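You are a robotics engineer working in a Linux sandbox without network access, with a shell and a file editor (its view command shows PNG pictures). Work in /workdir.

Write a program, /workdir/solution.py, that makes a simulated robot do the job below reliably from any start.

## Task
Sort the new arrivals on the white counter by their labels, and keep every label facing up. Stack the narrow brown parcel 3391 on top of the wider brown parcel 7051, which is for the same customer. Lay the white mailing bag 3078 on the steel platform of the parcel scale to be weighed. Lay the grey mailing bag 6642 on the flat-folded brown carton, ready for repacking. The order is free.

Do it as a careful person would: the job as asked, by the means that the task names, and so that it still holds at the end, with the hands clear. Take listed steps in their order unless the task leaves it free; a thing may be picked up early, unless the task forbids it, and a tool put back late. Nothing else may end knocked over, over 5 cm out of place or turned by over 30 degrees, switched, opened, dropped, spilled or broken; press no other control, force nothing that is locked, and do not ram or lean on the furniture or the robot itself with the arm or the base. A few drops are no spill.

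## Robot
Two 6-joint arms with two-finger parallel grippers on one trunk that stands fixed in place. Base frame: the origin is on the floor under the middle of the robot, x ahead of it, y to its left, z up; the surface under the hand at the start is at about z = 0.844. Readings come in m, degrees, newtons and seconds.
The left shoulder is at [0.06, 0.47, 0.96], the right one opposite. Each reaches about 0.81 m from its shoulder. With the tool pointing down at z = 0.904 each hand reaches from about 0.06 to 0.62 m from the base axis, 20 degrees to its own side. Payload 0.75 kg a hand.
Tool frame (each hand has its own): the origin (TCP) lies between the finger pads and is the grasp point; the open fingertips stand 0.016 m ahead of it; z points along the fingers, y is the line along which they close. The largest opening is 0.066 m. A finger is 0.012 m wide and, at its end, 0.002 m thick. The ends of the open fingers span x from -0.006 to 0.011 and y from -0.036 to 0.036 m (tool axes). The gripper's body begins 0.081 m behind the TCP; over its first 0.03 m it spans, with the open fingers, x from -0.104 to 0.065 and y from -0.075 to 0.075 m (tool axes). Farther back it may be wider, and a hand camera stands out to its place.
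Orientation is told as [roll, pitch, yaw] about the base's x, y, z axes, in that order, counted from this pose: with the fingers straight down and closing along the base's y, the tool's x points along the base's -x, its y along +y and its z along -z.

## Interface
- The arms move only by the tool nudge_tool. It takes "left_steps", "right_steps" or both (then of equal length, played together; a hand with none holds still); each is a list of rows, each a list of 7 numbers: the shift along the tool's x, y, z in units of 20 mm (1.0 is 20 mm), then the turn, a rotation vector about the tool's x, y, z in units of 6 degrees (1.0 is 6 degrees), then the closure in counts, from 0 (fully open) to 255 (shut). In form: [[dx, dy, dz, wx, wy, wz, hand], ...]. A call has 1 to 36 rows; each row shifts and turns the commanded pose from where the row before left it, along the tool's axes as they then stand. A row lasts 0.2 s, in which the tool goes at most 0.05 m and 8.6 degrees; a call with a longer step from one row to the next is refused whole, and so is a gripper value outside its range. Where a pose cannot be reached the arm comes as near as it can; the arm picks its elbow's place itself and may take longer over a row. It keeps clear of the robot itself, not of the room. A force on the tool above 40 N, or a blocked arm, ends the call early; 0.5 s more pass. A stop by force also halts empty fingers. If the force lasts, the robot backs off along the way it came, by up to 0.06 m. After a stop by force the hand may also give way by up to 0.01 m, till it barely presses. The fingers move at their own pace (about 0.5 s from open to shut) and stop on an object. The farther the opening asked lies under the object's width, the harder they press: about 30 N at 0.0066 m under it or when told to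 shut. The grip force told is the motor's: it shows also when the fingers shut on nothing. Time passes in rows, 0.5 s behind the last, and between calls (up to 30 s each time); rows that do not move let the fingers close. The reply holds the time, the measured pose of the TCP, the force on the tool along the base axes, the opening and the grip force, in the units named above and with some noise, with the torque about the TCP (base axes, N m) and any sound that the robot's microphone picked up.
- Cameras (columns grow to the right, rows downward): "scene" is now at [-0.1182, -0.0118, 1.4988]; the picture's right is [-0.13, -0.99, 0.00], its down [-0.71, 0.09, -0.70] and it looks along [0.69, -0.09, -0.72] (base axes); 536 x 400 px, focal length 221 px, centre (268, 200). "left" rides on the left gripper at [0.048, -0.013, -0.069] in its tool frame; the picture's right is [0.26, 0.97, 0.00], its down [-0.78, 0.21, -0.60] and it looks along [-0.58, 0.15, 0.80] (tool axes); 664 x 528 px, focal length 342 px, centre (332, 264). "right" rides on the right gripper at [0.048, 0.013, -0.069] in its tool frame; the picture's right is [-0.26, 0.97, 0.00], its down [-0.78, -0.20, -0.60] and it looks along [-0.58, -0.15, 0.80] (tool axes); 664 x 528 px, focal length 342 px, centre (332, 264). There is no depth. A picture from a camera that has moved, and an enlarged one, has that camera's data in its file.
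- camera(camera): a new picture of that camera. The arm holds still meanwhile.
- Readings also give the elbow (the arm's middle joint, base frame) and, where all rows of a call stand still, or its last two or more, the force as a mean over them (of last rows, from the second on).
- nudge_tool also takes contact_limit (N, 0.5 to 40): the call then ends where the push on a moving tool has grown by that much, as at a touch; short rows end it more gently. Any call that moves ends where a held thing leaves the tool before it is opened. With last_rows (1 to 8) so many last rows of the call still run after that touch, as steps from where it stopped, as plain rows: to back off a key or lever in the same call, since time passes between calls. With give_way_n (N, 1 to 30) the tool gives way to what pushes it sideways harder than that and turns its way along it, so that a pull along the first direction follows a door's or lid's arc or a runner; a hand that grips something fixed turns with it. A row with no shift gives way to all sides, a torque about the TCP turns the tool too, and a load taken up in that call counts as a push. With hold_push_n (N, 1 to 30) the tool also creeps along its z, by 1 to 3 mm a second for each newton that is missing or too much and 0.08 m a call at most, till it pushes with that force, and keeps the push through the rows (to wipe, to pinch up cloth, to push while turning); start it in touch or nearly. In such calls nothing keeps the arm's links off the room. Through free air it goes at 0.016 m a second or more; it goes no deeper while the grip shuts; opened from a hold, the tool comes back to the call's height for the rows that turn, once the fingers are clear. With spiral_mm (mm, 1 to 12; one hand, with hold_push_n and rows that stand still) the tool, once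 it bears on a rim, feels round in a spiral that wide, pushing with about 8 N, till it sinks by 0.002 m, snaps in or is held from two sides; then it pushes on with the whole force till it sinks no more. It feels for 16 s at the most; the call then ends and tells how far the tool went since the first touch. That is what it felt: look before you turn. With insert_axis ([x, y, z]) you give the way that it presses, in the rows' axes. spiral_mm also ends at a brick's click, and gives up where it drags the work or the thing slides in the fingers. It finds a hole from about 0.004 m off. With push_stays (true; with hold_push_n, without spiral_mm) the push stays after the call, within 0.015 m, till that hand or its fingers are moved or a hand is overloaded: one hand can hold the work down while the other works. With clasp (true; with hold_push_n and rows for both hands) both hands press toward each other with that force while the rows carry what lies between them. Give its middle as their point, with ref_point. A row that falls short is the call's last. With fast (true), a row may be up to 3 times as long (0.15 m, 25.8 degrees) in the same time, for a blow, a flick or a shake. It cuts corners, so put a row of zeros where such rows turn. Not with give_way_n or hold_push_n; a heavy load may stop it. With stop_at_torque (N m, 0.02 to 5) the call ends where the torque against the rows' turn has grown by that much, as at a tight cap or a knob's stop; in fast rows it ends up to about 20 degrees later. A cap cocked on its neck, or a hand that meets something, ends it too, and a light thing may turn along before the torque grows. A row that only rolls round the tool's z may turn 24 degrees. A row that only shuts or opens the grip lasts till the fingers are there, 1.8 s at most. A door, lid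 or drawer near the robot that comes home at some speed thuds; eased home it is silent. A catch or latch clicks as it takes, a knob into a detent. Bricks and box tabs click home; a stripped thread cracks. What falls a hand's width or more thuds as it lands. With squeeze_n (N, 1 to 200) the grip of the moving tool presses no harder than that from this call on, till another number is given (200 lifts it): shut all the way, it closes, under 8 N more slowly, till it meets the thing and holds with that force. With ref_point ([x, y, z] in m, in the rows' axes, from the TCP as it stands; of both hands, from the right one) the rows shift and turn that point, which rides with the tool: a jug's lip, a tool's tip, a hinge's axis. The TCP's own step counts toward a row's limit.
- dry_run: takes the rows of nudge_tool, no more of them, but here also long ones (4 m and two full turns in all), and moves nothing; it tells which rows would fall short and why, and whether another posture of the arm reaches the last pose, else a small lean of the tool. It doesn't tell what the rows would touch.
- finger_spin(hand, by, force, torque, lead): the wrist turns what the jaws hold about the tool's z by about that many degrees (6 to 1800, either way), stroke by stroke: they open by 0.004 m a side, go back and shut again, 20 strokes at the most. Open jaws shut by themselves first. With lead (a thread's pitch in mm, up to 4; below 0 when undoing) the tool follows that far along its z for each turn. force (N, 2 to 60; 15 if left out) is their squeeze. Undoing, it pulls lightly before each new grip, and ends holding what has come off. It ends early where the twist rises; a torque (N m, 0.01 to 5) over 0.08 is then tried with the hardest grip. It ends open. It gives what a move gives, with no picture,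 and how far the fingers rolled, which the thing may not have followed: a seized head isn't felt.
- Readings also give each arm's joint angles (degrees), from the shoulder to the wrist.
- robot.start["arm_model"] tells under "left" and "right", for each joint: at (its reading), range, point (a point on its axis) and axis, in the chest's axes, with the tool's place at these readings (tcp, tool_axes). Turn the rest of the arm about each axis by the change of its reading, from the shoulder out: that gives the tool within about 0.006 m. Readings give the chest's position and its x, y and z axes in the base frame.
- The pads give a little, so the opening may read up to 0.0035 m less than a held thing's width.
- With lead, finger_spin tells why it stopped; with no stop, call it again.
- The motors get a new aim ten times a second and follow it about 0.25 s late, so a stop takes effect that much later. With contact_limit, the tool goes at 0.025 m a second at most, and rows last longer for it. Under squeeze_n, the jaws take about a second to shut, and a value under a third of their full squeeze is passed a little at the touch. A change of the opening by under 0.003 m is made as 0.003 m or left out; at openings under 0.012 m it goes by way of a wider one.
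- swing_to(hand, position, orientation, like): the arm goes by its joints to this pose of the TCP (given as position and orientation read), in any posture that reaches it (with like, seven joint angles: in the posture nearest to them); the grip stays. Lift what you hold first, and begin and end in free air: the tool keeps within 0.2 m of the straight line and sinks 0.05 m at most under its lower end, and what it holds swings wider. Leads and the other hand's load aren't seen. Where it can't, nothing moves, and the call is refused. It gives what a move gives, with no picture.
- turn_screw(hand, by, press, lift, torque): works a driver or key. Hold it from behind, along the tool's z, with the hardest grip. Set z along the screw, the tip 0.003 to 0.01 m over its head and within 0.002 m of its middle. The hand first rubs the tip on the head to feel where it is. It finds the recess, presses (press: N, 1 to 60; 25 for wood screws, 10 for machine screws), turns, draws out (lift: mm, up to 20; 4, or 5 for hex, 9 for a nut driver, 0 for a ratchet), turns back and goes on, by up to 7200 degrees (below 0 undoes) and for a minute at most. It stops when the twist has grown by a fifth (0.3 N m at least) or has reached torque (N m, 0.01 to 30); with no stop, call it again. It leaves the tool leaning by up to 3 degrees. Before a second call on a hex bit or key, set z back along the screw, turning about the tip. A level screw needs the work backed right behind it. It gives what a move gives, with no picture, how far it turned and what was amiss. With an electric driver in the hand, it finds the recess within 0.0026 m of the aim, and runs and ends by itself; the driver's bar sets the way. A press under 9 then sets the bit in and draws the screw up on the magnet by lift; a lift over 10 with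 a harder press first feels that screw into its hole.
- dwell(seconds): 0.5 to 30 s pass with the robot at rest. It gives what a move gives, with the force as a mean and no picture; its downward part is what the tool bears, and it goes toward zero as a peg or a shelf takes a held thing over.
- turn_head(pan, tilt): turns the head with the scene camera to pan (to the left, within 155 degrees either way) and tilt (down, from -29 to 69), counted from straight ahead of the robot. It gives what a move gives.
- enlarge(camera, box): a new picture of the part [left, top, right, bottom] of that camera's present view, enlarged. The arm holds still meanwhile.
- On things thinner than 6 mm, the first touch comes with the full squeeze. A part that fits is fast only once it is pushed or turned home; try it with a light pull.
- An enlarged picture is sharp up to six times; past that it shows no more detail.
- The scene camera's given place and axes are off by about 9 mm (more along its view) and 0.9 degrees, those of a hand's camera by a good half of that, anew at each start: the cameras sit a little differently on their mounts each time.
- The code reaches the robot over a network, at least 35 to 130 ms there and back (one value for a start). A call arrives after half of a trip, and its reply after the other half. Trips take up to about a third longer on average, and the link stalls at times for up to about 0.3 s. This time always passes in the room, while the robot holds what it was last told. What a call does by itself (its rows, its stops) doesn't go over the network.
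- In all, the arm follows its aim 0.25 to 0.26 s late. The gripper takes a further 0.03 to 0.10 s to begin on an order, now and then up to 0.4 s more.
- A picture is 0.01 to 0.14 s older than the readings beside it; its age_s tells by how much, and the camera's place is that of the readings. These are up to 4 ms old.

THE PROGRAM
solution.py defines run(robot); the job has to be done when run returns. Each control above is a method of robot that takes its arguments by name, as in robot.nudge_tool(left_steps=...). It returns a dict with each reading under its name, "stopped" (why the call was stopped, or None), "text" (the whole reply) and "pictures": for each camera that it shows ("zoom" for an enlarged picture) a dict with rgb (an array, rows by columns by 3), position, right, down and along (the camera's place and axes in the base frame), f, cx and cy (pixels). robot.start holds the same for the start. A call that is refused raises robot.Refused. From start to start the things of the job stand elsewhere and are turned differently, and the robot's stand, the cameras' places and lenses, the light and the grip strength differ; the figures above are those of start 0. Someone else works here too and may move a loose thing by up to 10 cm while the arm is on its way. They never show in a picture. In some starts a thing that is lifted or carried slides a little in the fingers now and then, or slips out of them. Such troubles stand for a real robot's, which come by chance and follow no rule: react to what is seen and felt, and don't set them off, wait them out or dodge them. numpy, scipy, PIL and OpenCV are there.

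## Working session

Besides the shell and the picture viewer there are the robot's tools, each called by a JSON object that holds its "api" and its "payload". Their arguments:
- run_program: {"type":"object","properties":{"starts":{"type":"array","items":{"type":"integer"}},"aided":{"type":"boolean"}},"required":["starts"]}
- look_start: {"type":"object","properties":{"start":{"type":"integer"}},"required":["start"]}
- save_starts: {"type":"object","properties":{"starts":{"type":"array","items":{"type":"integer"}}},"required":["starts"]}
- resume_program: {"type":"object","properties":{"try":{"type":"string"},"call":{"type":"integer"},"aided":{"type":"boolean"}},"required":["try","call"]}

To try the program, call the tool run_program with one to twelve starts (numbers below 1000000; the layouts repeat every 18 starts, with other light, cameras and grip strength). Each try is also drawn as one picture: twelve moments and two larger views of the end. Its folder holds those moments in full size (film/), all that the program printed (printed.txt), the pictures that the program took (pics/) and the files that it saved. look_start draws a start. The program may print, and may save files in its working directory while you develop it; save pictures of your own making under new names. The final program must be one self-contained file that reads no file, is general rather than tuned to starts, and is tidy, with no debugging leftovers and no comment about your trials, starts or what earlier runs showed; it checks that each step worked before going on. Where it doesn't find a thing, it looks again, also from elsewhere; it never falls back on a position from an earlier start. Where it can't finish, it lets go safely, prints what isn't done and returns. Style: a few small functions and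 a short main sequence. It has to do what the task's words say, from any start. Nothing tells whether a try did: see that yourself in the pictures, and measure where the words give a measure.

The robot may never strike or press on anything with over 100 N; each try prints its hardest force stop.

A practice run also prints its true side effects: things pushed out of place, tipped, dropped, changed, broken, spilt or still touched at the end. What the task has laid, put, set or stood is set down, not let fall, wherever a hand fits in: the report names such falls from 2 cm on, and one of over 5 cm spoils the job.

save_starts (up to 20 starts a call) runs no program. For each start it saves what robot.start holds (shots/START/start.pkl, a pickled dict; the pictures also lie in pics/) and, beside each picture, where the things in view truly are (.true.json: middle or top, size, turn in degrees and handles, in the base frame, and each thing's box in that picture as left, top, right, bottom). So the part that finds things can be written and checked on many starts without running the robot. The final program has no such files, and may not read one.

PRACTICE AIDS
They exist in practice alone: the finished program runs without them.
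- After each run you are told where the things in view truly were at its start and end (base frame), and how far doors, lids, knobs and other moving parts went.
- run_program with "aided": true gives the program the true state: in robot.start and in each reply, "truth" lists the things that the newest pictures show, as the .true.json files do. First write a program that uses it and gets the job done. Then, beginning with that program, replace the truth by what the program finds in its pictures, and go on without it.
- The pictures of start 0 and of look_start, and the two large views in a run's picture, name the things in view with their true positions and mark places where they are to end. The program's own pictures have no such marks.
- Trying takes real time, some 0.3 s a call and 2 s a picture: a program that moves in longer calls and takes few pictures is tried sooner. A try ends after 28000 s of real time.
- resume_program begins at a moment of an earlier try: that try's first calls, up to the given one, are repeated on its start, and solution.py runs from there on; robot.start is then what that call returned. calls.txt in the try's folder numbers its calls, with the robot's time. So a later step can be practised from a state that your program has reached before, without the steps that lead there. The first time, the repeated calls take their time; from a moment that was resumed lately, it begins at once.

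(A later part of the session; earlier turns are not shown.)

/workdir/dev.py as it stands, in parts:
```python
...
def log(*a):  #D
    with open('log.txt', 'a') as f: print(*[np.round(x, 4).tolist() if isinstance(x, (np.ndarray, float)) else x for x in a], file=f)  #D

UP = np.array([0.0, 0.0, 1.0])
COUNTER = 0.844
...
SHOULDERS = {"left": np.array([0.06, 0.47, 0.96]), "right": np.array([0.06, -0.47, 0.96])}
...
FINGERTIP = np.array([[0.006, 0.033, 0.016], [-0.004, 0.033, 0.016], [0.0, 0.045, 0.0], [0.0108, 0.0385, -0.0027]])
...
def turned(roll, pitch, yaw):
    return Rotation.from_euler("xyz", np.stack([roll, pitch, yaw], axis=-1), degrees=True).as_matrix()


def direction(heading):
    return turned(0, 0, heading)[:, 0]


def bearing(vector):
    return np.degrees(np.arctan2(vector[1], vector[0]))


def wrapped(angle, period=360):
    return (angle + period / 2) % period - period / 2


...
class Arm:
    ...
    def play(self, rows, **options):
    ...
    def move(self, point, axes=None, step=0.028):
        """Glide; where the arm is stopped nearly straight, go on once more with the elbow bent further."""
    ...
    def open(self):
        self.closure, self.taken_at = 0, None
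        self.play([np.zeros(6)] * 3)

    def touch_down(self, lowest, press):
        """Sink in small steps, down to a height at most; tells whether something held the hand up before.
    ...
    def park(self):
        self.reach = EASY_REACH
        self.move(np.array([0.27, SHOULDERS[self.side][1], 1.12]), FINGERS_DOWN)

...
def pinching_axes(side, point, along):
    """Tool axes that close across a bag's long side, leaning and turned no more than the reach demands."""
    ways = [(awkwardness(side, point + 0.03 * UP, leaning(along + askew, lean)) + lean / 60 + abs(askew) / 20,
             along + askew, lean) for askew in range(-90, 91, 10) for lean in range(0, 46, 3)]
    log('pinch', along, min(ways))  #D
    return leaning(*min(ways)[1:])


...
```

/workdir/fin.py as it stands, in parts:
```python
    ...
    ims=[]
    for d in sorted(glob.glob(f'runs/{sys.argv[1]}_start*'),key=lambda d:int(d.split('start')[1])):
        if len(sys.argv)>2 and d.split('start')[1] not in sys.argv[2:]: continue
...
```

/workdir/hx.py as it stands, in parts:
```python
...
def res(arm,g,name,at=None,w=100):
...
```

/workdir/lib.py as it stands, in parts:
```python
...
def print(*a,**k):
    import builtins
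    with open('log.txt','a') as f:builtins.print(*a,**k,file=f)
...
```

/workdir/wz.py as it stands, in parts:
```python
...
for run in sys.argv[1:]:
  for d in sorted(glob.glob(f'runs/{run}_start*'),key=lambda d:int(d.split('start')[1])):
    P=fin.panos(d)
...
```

```bash
cd /workdir; grep -h CWD runs/026_start1/log.txt; for s in 1 7 12 9 13 16; do echo "-- $s"; grep -h '^RES' runs/026_start$s/log.txt | cut -c5-; done; tail -25 runs/026_start12/log.txt | cut -c1-200; cat > stm.py <<'EOF'
"""python3 stm.py RUN side [starts]: stage pictures"""
import sys,glob,cv2,numpy as np
rows=[]
for d in sorted(glob.glob(f'runs/{sys.argv[1]}_start*'),key=lambda d:int(d.split('start')[1])):
    if len(sys.argv)>3 and d.split('start')[1] not in sys.argv[3:]:continue
    for side in sys.argv[2]:
        ims=[]
        for f in sorted(glob.glob(d+f'/st_{side}_*.jpg')):
            im=cv2.resize(cv2.imread(f),(264,198),interpolation=cv2.INTER_AREA);cv2.putText(im,d.split('start')[1]+' '+f.split('_')[-1][:-4],(4,14),0,0.5,(0,0,255),1);ims.append(im)
        if ims:rows.append(ims)
n=max(map(len,rows))
if n==1:
    ims=[r[0] for r in rows]
    while len(ims)%6:ims.append(ims[0]*0)
    rows=[ims[i:i+6] for i in range(0,len(ims),6)];n=6
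cv2.imwrite('v/st.png',np.vstack([np.hstack(r+[r[0]*0]*(n-len(r))) for r in rows]))
EOF
python3 stm.py 026 l
```

```text
CWD /workdir/runs/026_start1
-- 1
lean 12
l A shut c-g [8, 9, 17] top 50 area 66 tilt [4, -2] gap 5.2 F 21
l A raised c-g [-1, 7, 22] top 67 area 71 tilt [1, -8] gap 4.8 F 19
l A carried c-g [18, -23, 133] top 208 area 47 tilt [-22, -37] gap 4.7 F 19
l A landing c-g [16, -1, 42] top 95 area 56 tilt [-28, -10] gap 4.2 F 21
l A down c-g [19, 5, 21] top 64 area 62 tilt [-10, 5] gap 2.5 F 18
l A laid c-g [14, 0, 19] top 64 area 69 tilt [5, -4] gap 65.9 F 0
lean 33
r A shut c-g [6, -7, 22] top 70 area 61 tilt [-13, -2] gap 2.9 F 21
r A raised c-g [3, -1, 32] top 79 area 61 tilt [-21, 1] gap 2.9 F 20
r A carried c-g [13, 33, 147] top 205 area 35 tilt [-54, 29] gap 3.1 F 22
r A landing c-g [15, 6, 53] top 121 area 43 tilt [-41, 5] gap 2.9 F 21
r A down c-g [9, -5, 35] top 130 area 44 tilt [-34, -15] gap 3.4 F 19
r A laid c-g [3, 1, 51] top 142 area 46 tilt [-43, -12] gap 65.8 F 0
-- 7
lean 12
l A shut c-g [-1, 7, 19] top 54 area 56 tilt [-10, 4] gap 5.2 F 20
l A raised c-g [-15, 0, 22] top 72 area 59 tilt [-12, -2] gap 4.5 F 21
l A carried c-g [6, -23, 119] top 206 area 39 tilt [-45, -22] gap 3.9 F 18
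l A landing c-g [-3, -10, 43] top 92 area 48 tilt [-29, 8] gap 3.9 F 19
l A down c-g [-4, -5, 26] top 81 area 51 tilt [-15, 17] gap 4.3 F 19
l A laid c-g [-37, 7, 30] top 75 area 53 tilt [-15, 10] gap 66.0 F 0
lean 33
r A shut c-g [3, -9, 21] top 68 area 68 tilt [-20, 0] gap 3.1 F 21
r A raised c-g [-2, -7, 24] top 65 area 69 tilt [-22, 0] gap 2.5 F 20
r A carried c-g [11, 30, 144] top 202 area 32 tilt [-63, 7] gap 2.4 F 20
r A landing c-g [19, 5, 53] top 117 area 47 tilt [-44, 10] gap 3.1 F 20
r A down c-g [26, -6, 24] top 73 area 55 tilt [-20, 4] gap 3.2 F 21
r A laid c-g [-3, 1, 30] top 76 area 63 tilt [-16, 3] gap 65.9 F 0
-- 12
lean 36
l A shut c-g [-8, 4, 15] top 46 area 79 tilt [-9, 0] gap 2.1 F 20
l A raised c-g [-17, 3, 29] top 66 area 74 tilt [-20, 0] gap 2.6 F 22
l FAIL stopped in row 1 (left hand): the held thing left the tool; 
lean 27
r A shut c-g [12, -10, 23] top 75 area 64 tilt [-19, -3] gap 4.4 F 21
r A raised c-g [9, -8, 28] top 73 area 66 tilt [-22, 1] gap 3.6 F 21
r A carried c-g [29, 23, 131] top 189 area 40 tilt [-46, 23] gap 3.4 F 20
r A landing c-g [23, 0, 44] top 100 area 45 tilt [-34, 3] gap 3.4 F 20
r A down c-g [19, -9, 27] top 83 area 45 tilt [-23, -4] gap 0.8 F 14
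r A laid c-g [-108, -184, 213] top 308 area 12 tilt [-29, 56] gap 66.0 F 0
-- 9
lean 0
l B shut c-g [-10, 4, 16] top 42 area 75 tilt [-9, -6] gap 12.6 F 16
l B raised c-g [-6, 3, 33] top 70 area 68 tilt [-6, -15] gap 9.9 F 15
l B carried c-g [28, -8, 128] top 202 area 42 tilt [1, -46] gap 10.2 F 15
l B landing c-g [10, 16, 34] top 82 area 58 tilt [-2, -19] gap 11.2 F 18
l B down c-g [6, 20, 22] top 56 area 59 tilt [-10, -8] gap 10.9 F 17
l B laid c-g [22, 11, 22] top 49 area 65 tilt [-10, -6] gap 66.0 F 0
lean 0
r B shut c-g [-8, 3, 18] top 55 area 78 tilt [-15, -6] gap 26.9 F 16
r B raised c-g [-11, 6, 24] top 55 area 74 tilt [-10, -4] gap 24.1 F 14
r B carried c-g [8, 29, 124] top 190 area 53 tilt [-29, 27] gap 12.2 F 14
r B landing c-g [5, -7, 34] top 69 area 58 tilt [-11, 6] gap 2.0 F 16
r B down c-g [0, -18, 34] top 100 area 46 tilt [-32, -6] gap 1.4 F 17
r B laid c-g [-18, -13, 27] top 78 area 55 tilt [-19, -9] gap 66.0 F 0
-- 13
lean 0
l B shut c-g [-11, 3, 18] top 50 area 71 tilt [-6, -3] gap 13.3 F 18
l B raised c-g [-11, 5, 30] top 77 area 66 tilt [8, -11] gap 11.2 F 20
l B carried c-g [17, -10, 119] top 203 area 37 tilt [15, -48] gap 1.8 F 17
l B landing c-g [1, 8, 28] top 80 area 54 tilt [6, -7] gap 1.6 F 20
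l B down c-g [-5, 11, 25] top 65 area 53 tilt [-15, -1] gap 1.9 F 21
l B laid c-g [-23, 9, 25] top 65 area 55 tilt [-16, -5] gap 65.9 F 0
lean 0
r B shut c-g [-3, 5, 19] top 55 area 81 tilt [-13, -1] gap 23.4 F 18
r B raised c-g [-5, 7, 30] top 63 area 75 tilt [-14, 2] gap 13.4 F 10
r B carried c-g [19, 8, 84] top 182 area 42 tilt [16, 50] gap 11.5 F 21
r B landing c-g [3, -17, 30] top 84 area 52 tilt [0, 19] gap 11.4 F 20
r B down c-g [1, -18, 22] top 73 area 49 tilt [1, 8] gap 11.5 F 22
r B laid c-g [-7, -12, 26] top 79 area 54 tilt [-1, 9] gap 65.9 F 0
-- 16
lean 0
l B shut c-g [-9, 0, 18] top 55 area 66 tilt [-12, 5] gap 13.6 F 16
l B raised c-g [-9, -4, 29] top 69 area 65 tilt [3, -9] gap 12.8 F 15
l B carried c-g [20, -32, 131] top 192 area 44 tilt [-26, -38] gap 12.0 F 16
l B landing c-g [-2, -8, 31] top 75 area 59 tilt [-1, -11] gap 11.2 F 15
l B down c-g [-7, -4, 20] top 64 area 61 tilt [-4, 3] gap 9.6 F 17
l B laid c-g [-6, -5, 19] top 61 area 70 tilt [-12, -5] gap 66.0 F 0
lean 0
r B shut c-g [14, 5, 17] top 47 area 90 tilt [-14, -1] gap 0.8 F 27
r B raised c-g [10, 7, 30] top 75 area 85 tilt [-20, 3] gap 0.8 F 27
r B carried c-g [17, 6, 78] top 177 area 44 tilt [39, 25] gap 1.2 F 16
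r B landing c-g [-8, -5, 25] top 66 area 55 tilt [6, -1] gap 0.4 F 27
r B down c-g [-13, -12, 22] top 68 area 54 tilt [5, -2] gap 0.0 F 21
r B laid c-g [-28, -7, 25] top 61 area 63 tilt [4, 5] gap 65.6 F 0
COR [[78, -81, 34], [96, 72, 72], [-48, 108, 1], [-45, -123, 14]] tcp [6, -52, 25]
  r 46.7 aim [0.6373, -0.3313, 0.912] err [-1.2, 0.1, -23.4] [0.6, 2.4, -0.1] F [-13.7, -1.7, -5.3] gap 0.0036 20.9 q [5, 53, 0, 43, 27, 82, -80]  
RES r A raised c-g [9, -8, 28] top 73 area 66 tilt [-22, 1] gap 3.6 F 21
COR [[107, 70, 62], [-43, 117, 1], [-48, -120, 1], [56, -102, 45]] tcp [-2, -49, 45]
  r 49.6 aim [0.6374, -0.2992, 1.06] err [5.4, -2.1, -37.9] [0.1, 4.2, 0.1] F [21.6, 2.5, 0.3] gap 0.0039 20.9 q [9, 33, 0, 55, 25, 65, -84]  
  r 52.6 aim [0.4111, -0.3242, 1.035] err [7.4, 0.6, -13.6] [-0.1, 2.2, 0.1] F [16.4, 2.2, -0.9] gap 0.0034 20.0 q [9, 1, 0, 101, 27, 74, -79]  
RES r A carried c-g [29, 23, 131] top 189 area 40 tilt [-46, 23] gap 3.4 F 20
COR [[129, 91, 156], [15, 115, 41], [-4, -83, 94], [72, -51, 170]] tcp [7, -9, 171]
  r 54.3 aim [0.4111, -0.3242, 0.98] err [1.6, -0.2, -0.4] [0.2, 0.7, -0.0] F [0.2, -0.7, 3.8] gap 0.0034 20.2 q [9, 1, 0, 109, 29, 66, -84]  
  r 55.4 aim [0.4118, -0.3405, 0.95] err [0.5, 2.0, 0.4] [0.4, 0.5, 0.2] F [0.3, -0.5, 6.3] gap 0.0034 19.9 q [7, 3, 0, 113, 30, 62, -90]  
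  r 56.8 aim [0.4123, -0.3542, 0.915] err [1.1, 3.1, 1.3] [0.6, 0.4, 0.2] F [1.7, 1.4, 7.6] gap 0.0034 19.9 q [5, 6, 0, 116, 33, 57, -96]  
RES r A landing c-g [23, 0, 44] top 100 area 45 tilt [-34, 3] gap 3.4 F 20
COR [[124, 50, 94], [-2, 120, 16], [-22, -108, 1], [26, -95, 45]] tcp [1, -36, 66]
  r 58.1 aim [0.4126, -0.362, 0.88] err [3.3, 4.2, 4.8] [0.9, -0.1, 0.0] F [2.2, 0.6, 11.9] gap 0.0034 19.9 q [3, 9, 0, 119, 36, 52, -102]  
  r 58.8 aim [0.4126, -0.362, 0.876] err [4.0, 4.4, 5.9] [1.1, -0.4, -0.2] F [3.8, -1.1, 13.2] gap 0.0031 19.0 q [3, 10, 0, 119, 36, 51, -102]  
  r 59.6 aim [0.4126, -0.362, 0.872] err [5.0, 5.1, 8.6] [1.2, -0.6, -0.3] F [2.8, 0.8, 16.7] gap 0.0034 19.4 q [3, 10, 0, 119, 37, 51, -102]  
  r 60.4 aim [0.4126, -0.362, 0.868] err [5.8, 4.9, 9.4] [1.3, -0.9, -0.3] F [2.2, 1.6, 16.0] gap 0.001 14.4 q [3, 10, 0, 119, 37, 50, -103]  
  r 61.1 aim [0.4126, -0.362, 0.864] err [6.6, 5.1, 12.9] [1.4, -1.2, -0.3] F [-2.2, -1.8, 24.1] gap 0.0008 13.6 q [3, 10, 0, 119, 38, 50, -104]  
RES r A down c-g [19, -9, 27] top 83 area 45 tilt [-23, -4] gap 0.8 F 14
COR [[120, 35, 77], [-13, 111, 21], [-34, -114, 1], [6, -105, 15]] tcp [7, -42, 27]
  r 67.7 aim [0.4126, -0.362, 0.864] err [7.3, 5.3, 11.4] [1.5, -1.5, -0.3] F [-1.3, 0.2, 20.9] gap 0.0125 0.0 q [3, 10, 0, 120, 38, 49, -104]  
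  r 69.2 aim [0.4126, -0.362, 0.984] err [-0.6, 1.3, -18.6] [0.3, 2.8, 0.2] F [2.1, 1.0, -11.7] gap 0.066 0.0 q [3, 2, 0, 110, 29, 68, -90]  
  r 73.0 aim [0.27, -0.47, 1.12] err [5.6, 1.5, -10.4] [0.9, 2.2, 0.8] F [3.8, 1.0, -8.7] gap 0.066 0.1 q [0, -25, 0, 105, 1, 102, -1]  
RES r A laid c-g [-108, -184, 213] top 308 area 12 tilt [-29, 56] gap 66.0 F 0
COR [[19, -155, 216], [10, -151, 206], [-213, -230, 198], [-157, -246, 254]] tcp [-136, -154, 260]
```

View /workdir/v/st.png

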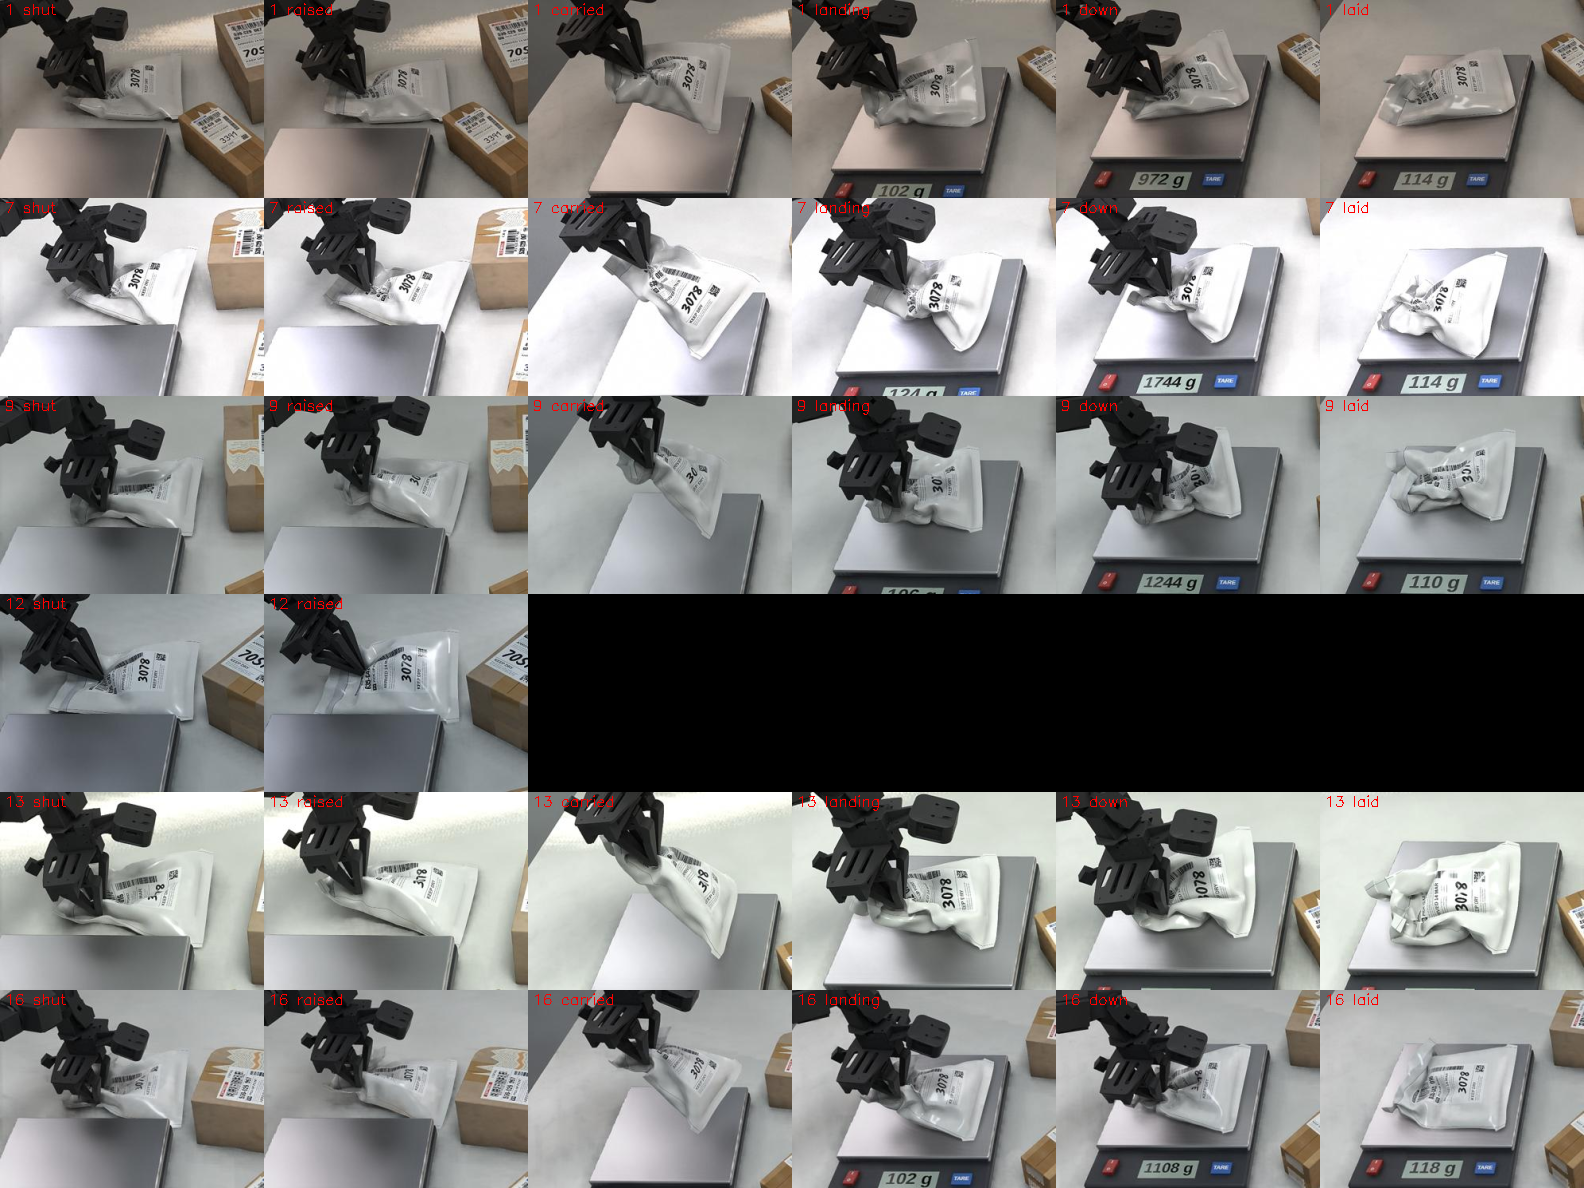

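```bash
cd /workdir && cat > q2.py <<'EOF'
def carry(arm,bag,g,name,dx=-0.036,outset=0.05,sweepx=0.03,rel=0.05,deep=0.012,sq=20,sweepy=0.8,depth=None):
    outward = bearing(bag.point - SHOULDERS[arm.side])
    inward = direction(outward + wrapped(bag.yaw - outward, 180))
    across = np.cross(UP,inward);across*=np.sign(across[0])
    p=bag.point - outset * inward + dx*across
    axes = pinching_axes(arm.side, p, bearing(inward))
    point = p - FINGERTIP[0, 2] * axes[:, 2] * [1, 1, 0]
    arm.move(point + 0.12 * UP, axes);arm.move(point + 0.05 * UP, step=0.015)
    arm.move(np.array([*point[:2], COUNTER + 0.025]), step=0.01)
    arm.touch_down(COUNTER - 0.01, deep)
    if depth is not None: arm.move(np.array([*arm.aim[:2],arm.point[2]+depth]),step=0.01)
    b0=np.array([*bag.point[:2],COUNTER])
    arm.closure, arm.taken_at = 255, (arm.point, arm.aim_axes)
    arm.play([np.zeros(6)] * 3, squeeze_n=sq)
    res(arm,b0,name+' shut')
    pinch, axes, sweep = arm.aim, arm.aim_axes, sweepy * outset * inward+sweepx*across
    arm.move(pinch + 0.055 * UP + 0.2 * sweep, step=0.012)
    arm.move(np.array([*(pinch + sweep)[:2], g[2] + 0.21]), turned(0, -25, 0) @ axes, 0.015)
    goal = g + (pinch - bag.point) * [1, 1, 0] + 0.008 * inward
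    arm.move(goal + 0.185 * UP + sweep, axes, 0.02);res(arm,g,name+' carried',g+0.1*UP,130)
    for height in (0.13, 0.1, 0.07, rel):
        arm.move(goal + height * UP + (height / 0.13) ** 2 * sweep, step=0.012)
    res(arm,g,name+' down',w=120)
    arm.open()
    arm.move(arm.aim + 0.12 * UP);arm.park();res(arm,g,name+' laid',w=120)
V={1:dict(),2:dict(sq=8),3:dict(sq=8,outset=0.02),4:dict(sq=8,dx=-0.05)}
def trial(arm,bag,g,k):
    v=int(os.getcwd().split('start')[1])//1000
    carry(arm,bag,g,'V%d'%v,**V[v])
EOF
cat dev.py hx.py q2.py > solution.py; python3 -c "import solution"
cat > rs.py <<'EOF'
"""python3 rs.py RUN...: one line per bag trial"""
import sys,glob,re
for run in sys.argv[1:]:
  for d in sorted(glob.glob(f'runs/{run}_start*'),key=lambda d:int(d.split('start')[1])):
    L=[l[4:].strip() for l in open(d+'/log.txt') if l.startswith('RES ')]
    for s in 'lr':
        out=''
        for l in L:
            if not l.startswith(s+' '):continue
            m=re.match(r'. (\S+) (\S+) c-g (\[.*?\]) top (\S+) area (\S+) tilt (\[.*?\]) gap (\S+) F (\S+)',l)
            if not m: out+=' '+l[2:50];continue
            if m[2]=='laid':out+=f" => {m[3]} top {m[4]} A{m[5]} t{m[6]}"
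            else:out+=f" {m[2][:4]} {float(m[7]):.0f}/{m[8]} A{m[5]}"
        if out:print(d.split('start')[1],s,out.replace(', ',','))
EOF
python3 -c "
for v in (1,2,3,4): print([next(n for n in range(v*1000,v*1000+18) if n%18==l) for l in (1,9,4)])"
```

```text
[1009, 1017, 1012]
[2017, 2007, 2002]
[3007, 3015, 3010]
[4015, 4005, 4000]
```

{"api": "run_program", "payload": {"starts": [1009,1017,1012,2017,2007,2002,3007,3015,3010,4015,4005,4000], "aided": true}}

```text
start 1009: the program ran to its end; ended at 74 s after 50 calls; force stops 0; side effects: none; picture: runs/027_start1009/film.png
truly, at the start (base frame, m): parcel middle [0.466, 0.11, 0.881], turned -46.0 degrees; parcel middle [0.679, 0.057, 0.891], turned -68.0 degrees; mailing bag middle [0.624, 0.299, 0.854]; scale platform top [0.399, 0.33, 0.888], turned -90.0 degrees; mailing bag middle [0.638, -0.232, 0.855]; flat-folded carton middle [0.396, -0.331, 0.847], turned -77.0 degrees; scale tare key middle [0.254, 0.25, 0.877], slid to -0.0 (shut 0.0, open 0.002); parcel scale middle [0.37, 0.33, 0.866], turned -90.0 degrees; scale power switch middle [0.255, 0.415, 0.879], turned to 12.0 degrees (shut -12.0, open 12.0)
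truly, at the end (base frame, m): parcel middle [0.466, 0.11, 0.881], turned -46.0 degrees; parcel middle [0.679, 0.057, 0.891], turned -68.0 degrees; mailing bag middle [0.402, 0.331, 0.914]; scale platform top [0.399, 0.33, 0.888], turned -90.0 degrees; mailing bag middle [0.404, -0.351, 0.881]; flat-folded carton middle [0.396, -0.331, 0.847], turned -77.0 degrees; scale power switch middle [0.255, 0.415, 0.879], turned to 12.0 degrees (shut -12.0, open 12.0); parcel scale middle [0.37, 0.33, 0.866], turned -90.0 degrees; scale tare key middle [0.254, 0.25, 0.877], slid to -0.0 (shut 0.0, open 0.002)
truly, parts that move: scale tare key slides from 0 (shut) to 2 (open) mm: -0 at the start, -0 to -0 on the way, -0 at the end; scale power switch turns from -12 (shut) to 12 (open) degrees: 12 at the start, 12 to 12 on the way, 12 at the end

start 1017: the program ran to its end; ended at 76 s after 49 calls; force stops 0; side effects: none; picture: runs/027_start1017/film.png
truly, at the start (base frame, m): parcel middle [0.395, 0.002, 0.881], turned -148.0 degrees; parcel middle [0.649, 0.04, 0.891], turned 95.0 degrees; mailing bag middle [0.624, 0.249, 0.854]; scale platform top [0.399, 0.28, 0.888], turned -90.0 degrees; mailing bag middle [0.638, -0.282, 0.855]; flat-folded carton middle [0.4, -0.317, 0.847], turned 93.0 degrees; scale tare key middle [0.254, 0.2, 0.877], slid to -0.0 (shut 0.0, open 0.002); parcel scale middle [0.37, 0.28, 0.866], turned -90.0 degrees; scale power switch middle [0.255, 0.365, 0.879], turned to 12.0 degrees (shut -12.0, open 12.0)
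truly, at the end (base frame, m): parcel middle [0.395, 0.002, 0.881], turned -148.0 degrees; parcel middle [0.649, 0.04, 0.891], turned 95.0 degrees; mailing bag middle [0.42, 0.281, 0.912]; scale platform top [0.399, 0.28, 0.888], turned -90.0 degrees; mailing bag middle [0.418, -0.336, 0.875]; flat-folded carton middle [0.4, -0.317, 0.847], turned 93.0 degrees; scale power switch middle [0.255, 0.365, 0.879], turned to 12.0 degrees (shut -12.0, open 12.0); parcel scale middle [0.37, 0.28, 0.866], turned -90.0 degrees; scale tare key middle [0.254, 0.2, 0.877], slid to -0.0 (shut 0.0, open 0.002)
truly, parts that move: scale tare key slides from 0 (shut) to 2 (open) mm: -0 at the start, -0 to -0 on the way, -0 at the end; scale power switch turns from -12 (shut) to 12 (open) degrees: 12 at the start, 12 to 12 on the way, 12 at the end

start 1012: the program ran to its end; ended at 76 s after 46 calls; force stops 0; side effects: none; picture: runs/027_start1012/film.png
truly, at the start (base frame, m): parcel middle [0.396, -0.112, 0.881], turned 135.0 degrees; parcel middle [0.592, -0.085, 0.891], turned -172.0 degrees; mailing bag middle [0.624, 0.149, 0.854]; scale platform top [0.399, 0.18, 0.888], turned -90.0 degrees; mailing bag middle [0.641, -0.38, 0.857]; flat-folded carton middle [0.38, -0.42, 0.847], turned -90.0 degrees; scale tare key middle [0.254, 0.1, 0.877], slid to -0.0 (shut 0.0, open 0.002); parcel scale middle [0.37, 0.18, 0.866], turned -90.0 degrees; scale power switch middle [0.255, 0.265, 0.879], turned to 12.0 degrees (shut -12.0, open 12.0)
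truly, at the end (base frame, m): parcel middle [0.396, -0.112, 0.881], turned 135.0 degrees; parcel middle [0.592, -0.085, 0.891], turned -172.0 degrees; mailing bag middle [0.413, 0.181, 0.922]; scale platform top [0.399, 0.18, 0.888], turned -90.0 degrees; mailing bag middle [0.377, -0.407, 0.87]; flat-folded carton middle [0.38, -0.42, 0.847], turned -90.0 degrees; scale power switch middle [0.255, 0.265, 0.879], turned to 12.0 degrees (shut -12.0, open 12.0); parcel scale middle [0.37, 0.18, 0.866], turned -90.0 degrees; scale tare key middle [0.254, 0.1, 0.877], slid to -0.0 (shut 0.0, open 0.002)
truly, parts that move: scale tare key slides from 0 (shut) to 2 (open) mm: -0 at the start, -0 to -0 on the way, -0 at the end; scale power switch turns from -12 (shut) to 12 (open) degrees: 12 at the start, 12 to 12 on the way, 12 at the end

start 2017: the program ran to its end; ended at 77 s after 43 calls; force stops 0; side effects: none; picture: runs/027_start2017/film.png
truly, at the start (base frame, m): parcel middle [0.466, 0.11, 0.881], turned -46.0 degrees; parcel middle [0.679, 0.057, 0.891], turned -68.0 degrees; mailing bag middle [0.624, 0.299, 0.854]; scale platform top [0.399, 0.33, 0.888], turned -90.0 degrees; mailing bag middle [0.638, -0.232, 0.855]; flat-folded carton middle [0.396, -0.331, 0.847], turned -77.0 degrees; scale tare key middle [0.254, 0.25, 0.877], slid to -0.0 (shut 0.0, open 0.002); parcel scale middle [0.37, 0.33, 0.866], turned -90.0 degrees; scale power switch middle [0.255, 0.415, 0.879], turned to 12.0 degrees (shut -12.0, open 12.0)
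truly, at the end (base frame, m): parcel middle [0.466, 0.11, 0.881], turned -46.0 degrees; parcel middle [0.679, 0.057, 0.891], turned -68.0 degrees; mailing bag middle [0.404, 0.334, 0.909]; mailing bag middle [0.665, -0.227, 0.862]; flat-folded carton middle [0.396, -0.331, 0.847], turned -77.0 degrees; scale power switch middle [0.255, 0.415, 0.879], turned to 12.0 degrees (shut -12.0, open 12.0); parcel scale middle [0.37, 0.33, 0.866], turned -90.0 degrees; scale tare key middle [0.254, 0.25, 0.877], slid to -0.0 (shut 0.0, open 0.002)
truly, parts that move: scale tare key slides from 0 (shut) to 2 (open) mm: -0 at the start, -0 to -0 on the way, -0 at the end; scale power switch turns from -12 (shut) to 12 (open) degrees: 12 at the start, 12 to 12 on the way, 12 at the end

start 2007: the program ran to its end; ended at 65 s after 33 calls; force stops 0; side effects: none; picture: runs/027_start2007/film.png
truly, at the start (base frame, m): parcel middle [0.395, 0.002, 0.881], turned -148.0 degrees; parcel middle [0.649, 0.04, 0.891], turned 95.0 degrees; mailing bag middle [0.624, 0.249, 0.854]; scale platform top [0.399, 0.28, 0.888], turned -90.0 degrees; mailing bag middle [0.638, -0.282, 0.855]; flat-folded carton middle [0.4, -0.317, 0.847], turned 93.0 degrees; scale tare key middle [0.254, 0.2, 0.877], slid to -0.0 (shut 0.0, open 0.002); parcel scale middle [0.37, 0.28, 0.866], turned -90.0 degrees; scale power switch middle [0.255, 0.365, 0.879], turned to 12.0 degrees (shut -12.0, open 12.0)
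truly, at the end (base frame, m): parcel middle [0.395, 0.002, 0.881], turned -148.0 degrees; parcel middle [0.649, 0.04, 0.891], turned 95.0 degrees; mailing bag middle [0.611, 0.288, 0.859]; scale platform top [0.399, 0.28, 0.888], turned -90.0 degrees; mailing bag middle [0.649, -0.276, 0.863]; flat-folded carton middle [0.4, -0.317, 0.847], turned 93.0 degrees; scale power switch middle [0.255, 0.365, 0.879], turned to 12.0 degrees (shut -12.0, open 12.0); parcel scale middle [0.37, 0.28, 0.866], turned -90.0 degrees; scale tare key middle [0.254, 0.2, 0.877], slid to -0.0 (shut 0.0, open 0.002)
truly, parts that move: scale tare key slides from 0 (shut) to 2 (open) mm: -0 at the start, -0 to -0 on the way, -0 at the end; scale power switch turns from -12 (shut) to 12 (open) degrees: 12 at the start, 12 to 12 on the way, 12 at the end

start 2002: the program ran to its end; ended at 82 s after 49 calls; force stops 0; side effects: none; picture: runs/027_start2002/film.png
truly, at the start (base frame, m): parcel middle [0.396, -0.112, 0.881], turned 135.0 degrees; parcel middle [0.592, -0.085, 0.891], turned -172.0 degrees; mailing bag middle [0.624, 0.149, 0.854]; scale platform top [0.399, 0.18, 0.888], turned -90.0 degrees; mailing bag middle [0.641, -0.38, 0.857]; flat-folded carton middle [0.38, -0.42, 0.847], turned -90.0 degrees; scale tare key middle [0.254, 0.1, 0.877], slid to -0.0 (shut 0.0, open 0.002); parcel scale middle [0.37, 0.18, 0.866], turned -90.0 degrees; scale power switch middle [0.255, 0.265, 0.879], turned to 12.0 degrees (shut -12.0, open 12.0)
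truly, at the end (base frame, m): parcel middle [0.396, -0.112, 0.881], turned 135.0 degrees; parcel middle [0.592, -0.085, 0.891], turned -172.0 degrees; mailing bag middle [0.412, 0.189, 0.908]; scale platform top [0.399, 0.18, 0.888], turned -90.0 degrees; mailing bag middle [0.381, -0.412, 0.88]; flat-folded carton middle [0.38, -0.42, 0.847], turned -90.0 degrees; scale power switch middle [0.255, 0.265, 0.879], turned to 12.0 degrees (shut -12.0, open 12.0); parcel scale middle [0.37, 0.18, 0.866], turned -90.0 degrees; scale tare key middle [0.254, 0.1, 0.877], slid to -0.0 (shut 0.0, open 0.002)
truly, parts that move: scale tare key slides from 0 (shut) to 2 (open) mm: -0 at the start, -0 to -0 on the way, -0 at the end; scale power switch turns from -12 (shut) to 12 (open) degrees: 12 at the start, 12 to 12 on the way, 12 at the end

start 3007: the program ran to its end; ended at 77 s after 44 calls; force stops 0; side effects: none; picture: runs/027_start3007/film.png
truly, at the start (base frame, m): parcel middle [0.466, 0.11, 0.881], turned -46.0 degrees; parcel middle [0.679, 0.057, 0.891], turned -68.0 degrees; mailing bag middle [0.624, 0.299, 0.854]; scale platform top [0.399, 0.33, 0.888], turned -90.0 degrees; mailing bag middle [0.638, -0.232, 0.855]; flat-folded carton middle [0.396, -0.331, 0.847], turned -77.0 degrees; scale tare key middle [0.254, 0.25, 0.877], slid to -0.0 (shut 0.0, open 0.002); parcel scale middle [0.37, 0.33, 0.866], turned -90.0 degrees; scale power switch middle [0.255, 0.415, 0.879], turned to 12.0 degrees (shut -12.0, open 12.0)
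truly, at the end (base frame, m): parcel middle [0.466, 0.11, 0.881], turned -46.0 degrees; parcel middle [0.679, 0.057, 0.891], turned -68.0 degrees; mailing bag middle [0.4, 0.326, 0.917]; mailing bag middle [0.598, -0.255, 0.865]; flat-folded carton middle [0.396, -0.331, 0.847], turned -77.0 degrees; scale power switch middle [0.255, 0.415, 0.879], turned to 12.0 degrees (shut -12.0, open 12.0); parcel scale middle [0.37, 0.33, 0.866], turned -90.0 degrees; scale tare key middle [0.254, 0.25, 0.877], slid to -0.0 (shut 0.0, open 0.002)
truly, parts that move: scale tare key slides from 0 (shut) to 2 (open) mm: -0 at the start, -0 to -0 on the way, -0 at the end; scale power switch turns from -12 (shut) to 12 (open) degrees: 12 at the start, 12 to 12 on the way, 12 at the end

start 3015: the program ran to its end; ended at 71 s after 39 calls; force stops 0; side effects: none; picture: runs/027_start3015/film.png
truly, at the start (base frame, m): parcel middle [0.395, 0.002, 0.881], turned -148.0 degrees; parcel middle [0.649, 0.04, 0.891], turned 95.0 degrees; mailing bag middle [0.624, 0.249, 0.854]; scale platform top [0.399, 0.28, 0.888], turned -90.0 degrees; mailing bag middle [0.638, -0.282, 0.855]; flat-folded carton middle [0.4, -0.317, 0.847], turned 93.0 degrees; scale tare key middle [0.254, 0.2, 0.877], slid to -0.0 (shut 0.0, open 0.002); parcel scale middle [0.37, 0.28, 0.866], turned -90.0 degrees; scale power switch middle [0.255, 0.365, 0.879], turned to 12.0 degrees (shut -12.0, open 12.0)
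truly, at the end (base frame, m): parcel middle [0.395, 0.002, 0.881], turned -148.0 degrees; parcel middle [0.649, 0.04, 0.891], turned 95.0 degrees; mailing bag middle [0.405, 0.287, 0.909]; scale platform top [0.399, 0.28, 0.888], turned -90.0 degrees; mailing bag middle [0.651, -0.277, 0.86]; flat-folded carton middle [0.4, -0.317, 0.847], turned 93.0 degrees; scale power switch middle [0.255, 0.365, 0.879], turned to 12.0 degrees (shut -12.0, open 12.0); parcel scale middle [0.37, 0.28, 0.866], turned -90.0 degrees; scale tare key middle [0.254, 0.2, 0.877], slid to -0.0 (shut 0.0, open 0.002)
truly, parts that move: scale tare key slides from 0 (shut) to 2 (open) mm: -0 at the start, -0 to -0 on the way, -0 at the end; scale power switch turns from -12 (shut) to 12 (open) degrees: 12 at the start, 12 to 12 on the way, 12 at the end

start 3010: the program ran to its end; ended at 68 s after 37 calls; force stops 0; side effects: none; picture: runs/027_start3010/film.png
truly, at the start (base frame, m): parcel middle [0.396, -0.112, 0.881], turned 135.0 degrees; parcel middle [0.592, -0.085, 0.891], turned -172.0 degrees; mailing bag middle [0.624, 0.149, 0.854]; scale platform top [0.399, 0.18, 0.888], turned -90.0 degrees; mailing bag middle [0.641, -0.38, 0.857]; flat-folded carton middle [0.38, -0.42, 0.847], turned -90.0 degrees; scale tare key middle [0.254, 0.1, 0.877], slid to -0.0 (shut 0.0, open 0.002); parcel scale middle [0.37, 0.18, 0.866], turned -90.0 degrees; scale power switch middle [0.255, 0.265, 0.879], turned to 12.0 degrees (shut -12.0, open 12.0)
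truly, at the end (base frame, m): parcel middle [0.396, -0.112, 0.881], turned 135.0 degrees; parcel middle [0.592, -0.085, 0.891], turned -172.0 degrees; mailing bag middle [0.426, 0.206, 0.909]; scale platform top [0.399, 0.18, 0.888], turned -90.0 degrees; mailing bag middle [0.443, -0.392, 0.877]; flat-folded carton middle [0.38, -0.42, 0.847], turned -90.0 degrees; scale power switch middle [0.255, 0.265, 0.879], turned to 12.0 degrees (shut -12.0, open 12.0); parcel scale middle [0.37, 0.18, 0.866], turned -90.0 degrees; scale tare key middle [0.254, 0.1, 0.877], slid to -0.0 (shut 0.0, open 0.002)
truly, parts that move: scale tare key slides from 0 (shut) to 2 (open) mm: -0 at the start, -0 to -0 on the way, -0 at the end; scale power switch turns from -12 (shut) to 12 (open) degrees: 12 at the start, 12 to 12 on the way, 12 at the end

start 4015: the program ran to its end; ended at 64 s after 33 calls; force stops 0; side effects: none; picture: runs/027_start4015/film.png
truly, at the start (base frame, m): parcel middle [0.466, 0.11, 0.881], turned -46.0 degrees; parcel middle [0.679, 0.057, 0.891], turned -68.0 degrees; mailing bag middle [0.624, 0.298, 0.854]; scale platform top [0.399, 0.33, 0.888], turned -90.0 degrees; mailing bag middle [0.638, -0.232, 0.855]; flat-folded carton middle [0.396, -0.331, 0.847], turned -77.0 degrees; scale tare key middle [0.254, 0.25, 0.877], slid to -0.0 (shut 0.0, open 0.002); parcel scale middle [0.37, 0.33, 0.866], turned -90.0 degrees; scale power switch middle [0.255, 0.415, 0.879], turned to 12.0 degrees (shut -12.0, open 12.0)
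truly, at the end (base frame, m): parcel middle [0.466, 0.11, 0.881], turned -46.0 degrees; parcel middle [0.679, 0.057, 0.891], turned -68.0 degrees; mailing bag middle [0.634, 0.288, 0.855]; scale platform top [0.399, 0.33, 0.888], turned -90.0 degrees; mailing bag middle [0.517, -0.319, 0.88]; flat-folded carton middle [0.396, -0.331, 0.847], turned -77.0 degrees; scale power switch middle [0.255, 0.415, 0.879], turned to 12.0 degrees (shut -12.0, open 12.0); parcel scale middle [0.37, 0.33, 0.866], turned -90.0 degrees; scale tare key middle [0.254, 0.25, 0.877], slid to -0.0 (shut 0.0, open 0.002)
truly, parts that move: scale tare key slides from 0 (shut) to 2 (open) mm: -0 at the start, -0 to -0 on the way, -0 at the end; scale power switch turns from -12 (shut) to 12 (open) degrees: 12 at the start, 12 to 12 on the way, 12 at the end

start 4005: the program ran to its end; ended at 68 s after 41 calls; force stops 0; side effects: none; picture: runs/027_start4005/film.png
truly, at the start (base frame, m): parcel middle [0.395, 0.002, 0.881], turned -148.0 degrees; parcel middle [0.649, 0.04, 0.891], turned 95.0 degrees; mailing bag middle [0.624, 0.249, 0.854]; scale platform top [0.399, 0.28, 0.888], turned -90.0 degrees; mailing bag middle [0.638, -0.282, 0.855]; flat-folded carton middle [0.4, -0.317, 0.847], turned 93.0 degrees; scale tare key middle [0.254, 0.2, 0.877], slid to -0.0 (shut 0.0, open 0.002); parcel scale middle [0.37, 0.28, 0.866], turned -90.0 degrees; scale power switch middle [0.255, 0.365, 0.879], turned to 12.0 degrees (shut -12.0, open 12.0)
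truly, at the end (base frame, m): parcel middle [0.395, 0.002, 0.881], turned -148.0 degrees; parcel middle [0.649, 0.04, 0.891], turned 95.0 degrees; mailing bag middle [0.397, 0.295, 0.913]; scale platform top [0.399, 0.28, 0.888], turned -90.0 degrees; mailing bag middle [0.641, -0.282, 0.856]; flat-folded carton middle [0.4, -0.317, 0.847], turned 93.0 degrees; scale power switch middle [0.255, 0.365, 0.879], turned to 12.0 degrees (shut -12.0, open 12.0); parcel scale middle [0.37, 0.28, 0.866], turned -90.0 degrees; scale tare key middle [0.254, 0.2, 0.877], slid to -0.0 (shut 0.0, open 0.002)
truly, parts that move: scale tare key slides from 0 (shut) to 2 (open) mm: -0 at the start, -0 to -0 on the way, -0 at the end; scale power switch turns from -12 (shut) to 12 (open) degrees: 12 at the start, 12 to 12 on the way, 12 at the end

start 4000: the program ran to its end; ended at 82 s after 50 calls; force stops 0; side effects: none; picture: runs/027_start4000/film.png
truly, at the start (base frame, m): parcel middle [0.396, -0.112, 0.881], turned 135.0 degrees; parcel middle [0.592, -0.085, 0.891], turned -172.0 degrees; mailing bag middle [0.624, 0.149, 0.854]; scale platform top [0.399, 0.18, 0.888], turned -90.0 degrees; mailing bag middle [0.641, -0.38, 0.857]; flat-folded carton middle [0.38, -0.42, 0.847], turned -90.0 degrees; scale tare key middle [0.254, 0.1, 0.877], slid to -0.0 (shut 0.0, open 0.002); parcel scale middle [0.37, 0.18, 0.866], turned -90.0 degrees; scale power switch middle [0.255, 0.265, 0.879], turned to 12.0 degrees (shut -12.0, open 12.0)
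truly, at the end (base frame, m): parcel middle [0.396, -0.112, 0.881], turned 135.0 degrees; parcel middle [0.592, -0.085, 0.891], turned -172.0 degrees; mailing bag middle [0.412, 0.198, 0.919]; scale platform top [0.399, 0.18, 0.888], turned -90.0 degrees; mailing bag middle [0.334, -0.43, 0.886]; flat-folded carton middle [0.38, -0.42, 0.847], turned -90.0 degrees; scale power switch middle [0.255, 0.265, 0.879], turned to 12.0 degrees (shut -12.0, open 12.0); parcel scale middle [0.37, 0.18, 0.866], turned -90.0 degrees; scale tare key middle [0.254, 0.1, 0.877], slid to -0.0 (shut 0.0, open 0.002)
truly, parts that move: scale tare key slides from 0 (shut) to 2 (open) mm: -0 at the start, -0 to -0 on the way, -0 at the end; scale power switch turns from -12 (shut) to 12 (open) degrees: 12 at the start, 12 to 12 on the way, 12 at the end
```

```bash
cd /workdir && python3 rs.py 027; cat > lm.py <<'EOF'
"""python3 lm.py RUN [stage]: one stage of all trials"""
import sys,glob,cv2,numpy as np
st=sys.argv[2] if len(sys.argv)>2 else 'laid'
ims=[]
for d in sorted(glob.glob(f'runs/{sys.argv[1]}_start*'),key=lambda d:int(d.split('start')[1])):
    for side in 'lr':
        fs=sorted(glob.glob(d+f'/st_{side}_*{st}.jpg'))
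        im=cv2.resize(cv2.imread(fs[-1])[20:-20,40:-40],(252,208)) if fs else np.zeros((208,252,3),np.uint8)
        cv2.putText(im,d.split('start')[1],(4,14),0,0.5,(0,0,255),1);ims.append(im)
while len(ims)%6:ims.append(ims[0]*0)
cv2.imwrite('v/st.png',np.vstack([np.hstack(ims[i:i+6]) for i in range(0,len(ims),6)]))
EOF
python3 lm.py 027
```

```text
1009 l  shut 13/22 A61 carr 12/22 A52 down 12/21 A57 => [3,1,26] top 64 A69 t[-9,5]
1009 r  shut 26/21 A71 carr 14/22 A41 down 13/19 A47 => [8,-20,31] top 75 A54 t[-17,-5]
1012 l  shut 13/17 A71 carr 2/18 A51 down 2/20 A48 => [14,1,34] top 76 A62 t[-25,1]
1012 r  shut 3/21 A76 carr 3/21 A74 down 3/21 A74 => [-3,13,20] top 49 A81 t[-16,-2]
1017 l  shut 14/18 A75 carr 11/17 A41 down 11/18 A61 => [21,1,24] top 58 A71 t[-2,4]
1017 r  shut 27/16 A73 carr 12/15 A53 down 2/19 A47 => [18,-19,25] top 66 A55 t[-11,0]
2002 l  shut 16/6 A69 carr 7/9 A44 down 7/10 A62 => [13,9,20] top 46 A71 t[-7,-2]
2002 r  shut 20/5 A61 carr 7/9 A55 down 7/7 A55 => [1,8,30] top 63 A70 t[3,-12]
2007 l  shut 21/4 A80 FAIL stopped in row 5 (left hand): the held thin
2007 r  shut 30/6 A85 FAIL stopped in row 6 (right hand): the held thi
2017 l  shut 19/5 A75 carr 14/6 A49 down 10/6 A62 => [5,4,21] top 52 A75 t[-5,4]
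2017 r  shut 34/5 A79 FAIL stopped in row 3 (right hand): the held thi
3007 l  shut 16/6 A67 carr 14/6 A55 down 2/11 A60 => [1,-4,29] top 61 A65 t[-10,-2]
3007 r  shut 32/7 A73 FAIL stopped in row 7 (right hand): the held thi
3010 l  shut 15/8 A75 carr 13/8 A60 FAIL stopped in row 5 (left hand): the held thin
3010 r  shut 36/4 A77 FAIL stopped in row 14 (right hand): the held th
3015 l  shut 17/7 A67 carr 14/8 A53 down 14/7 A61 => [6,7,21] top 58 A69 t[-13,1]
3015 r  shut 20/6 A92 FAIL stopped in row 5 (right hand): the held thi
4000 l  shut 25/5 A82 carr 16/6 A49 down 14/6 A52 => [13,18,31] top 70 A58 t[-11,5]
4000 r  shut 21/5 A80 carr 14/5 A0 down 14/5 A54 => [-46,-10,36] top 82 A64 t[10,10]
4005 l  shut 24/6 A79 carr 14/6 A50 down 14/8 A59 => [-2,15,25] top 59 A75 t[-8,3]
4005 r  shut 62/6 A92 FAIL stopped in row 5 (right hand): the held thi
4015 l  shut 46/2 A92 FAIL stopped in row 5 (left hand): the held thin
4015 r  shut 30/6 A75 FAIL stopped in row 9 (right hand): the held thi
```

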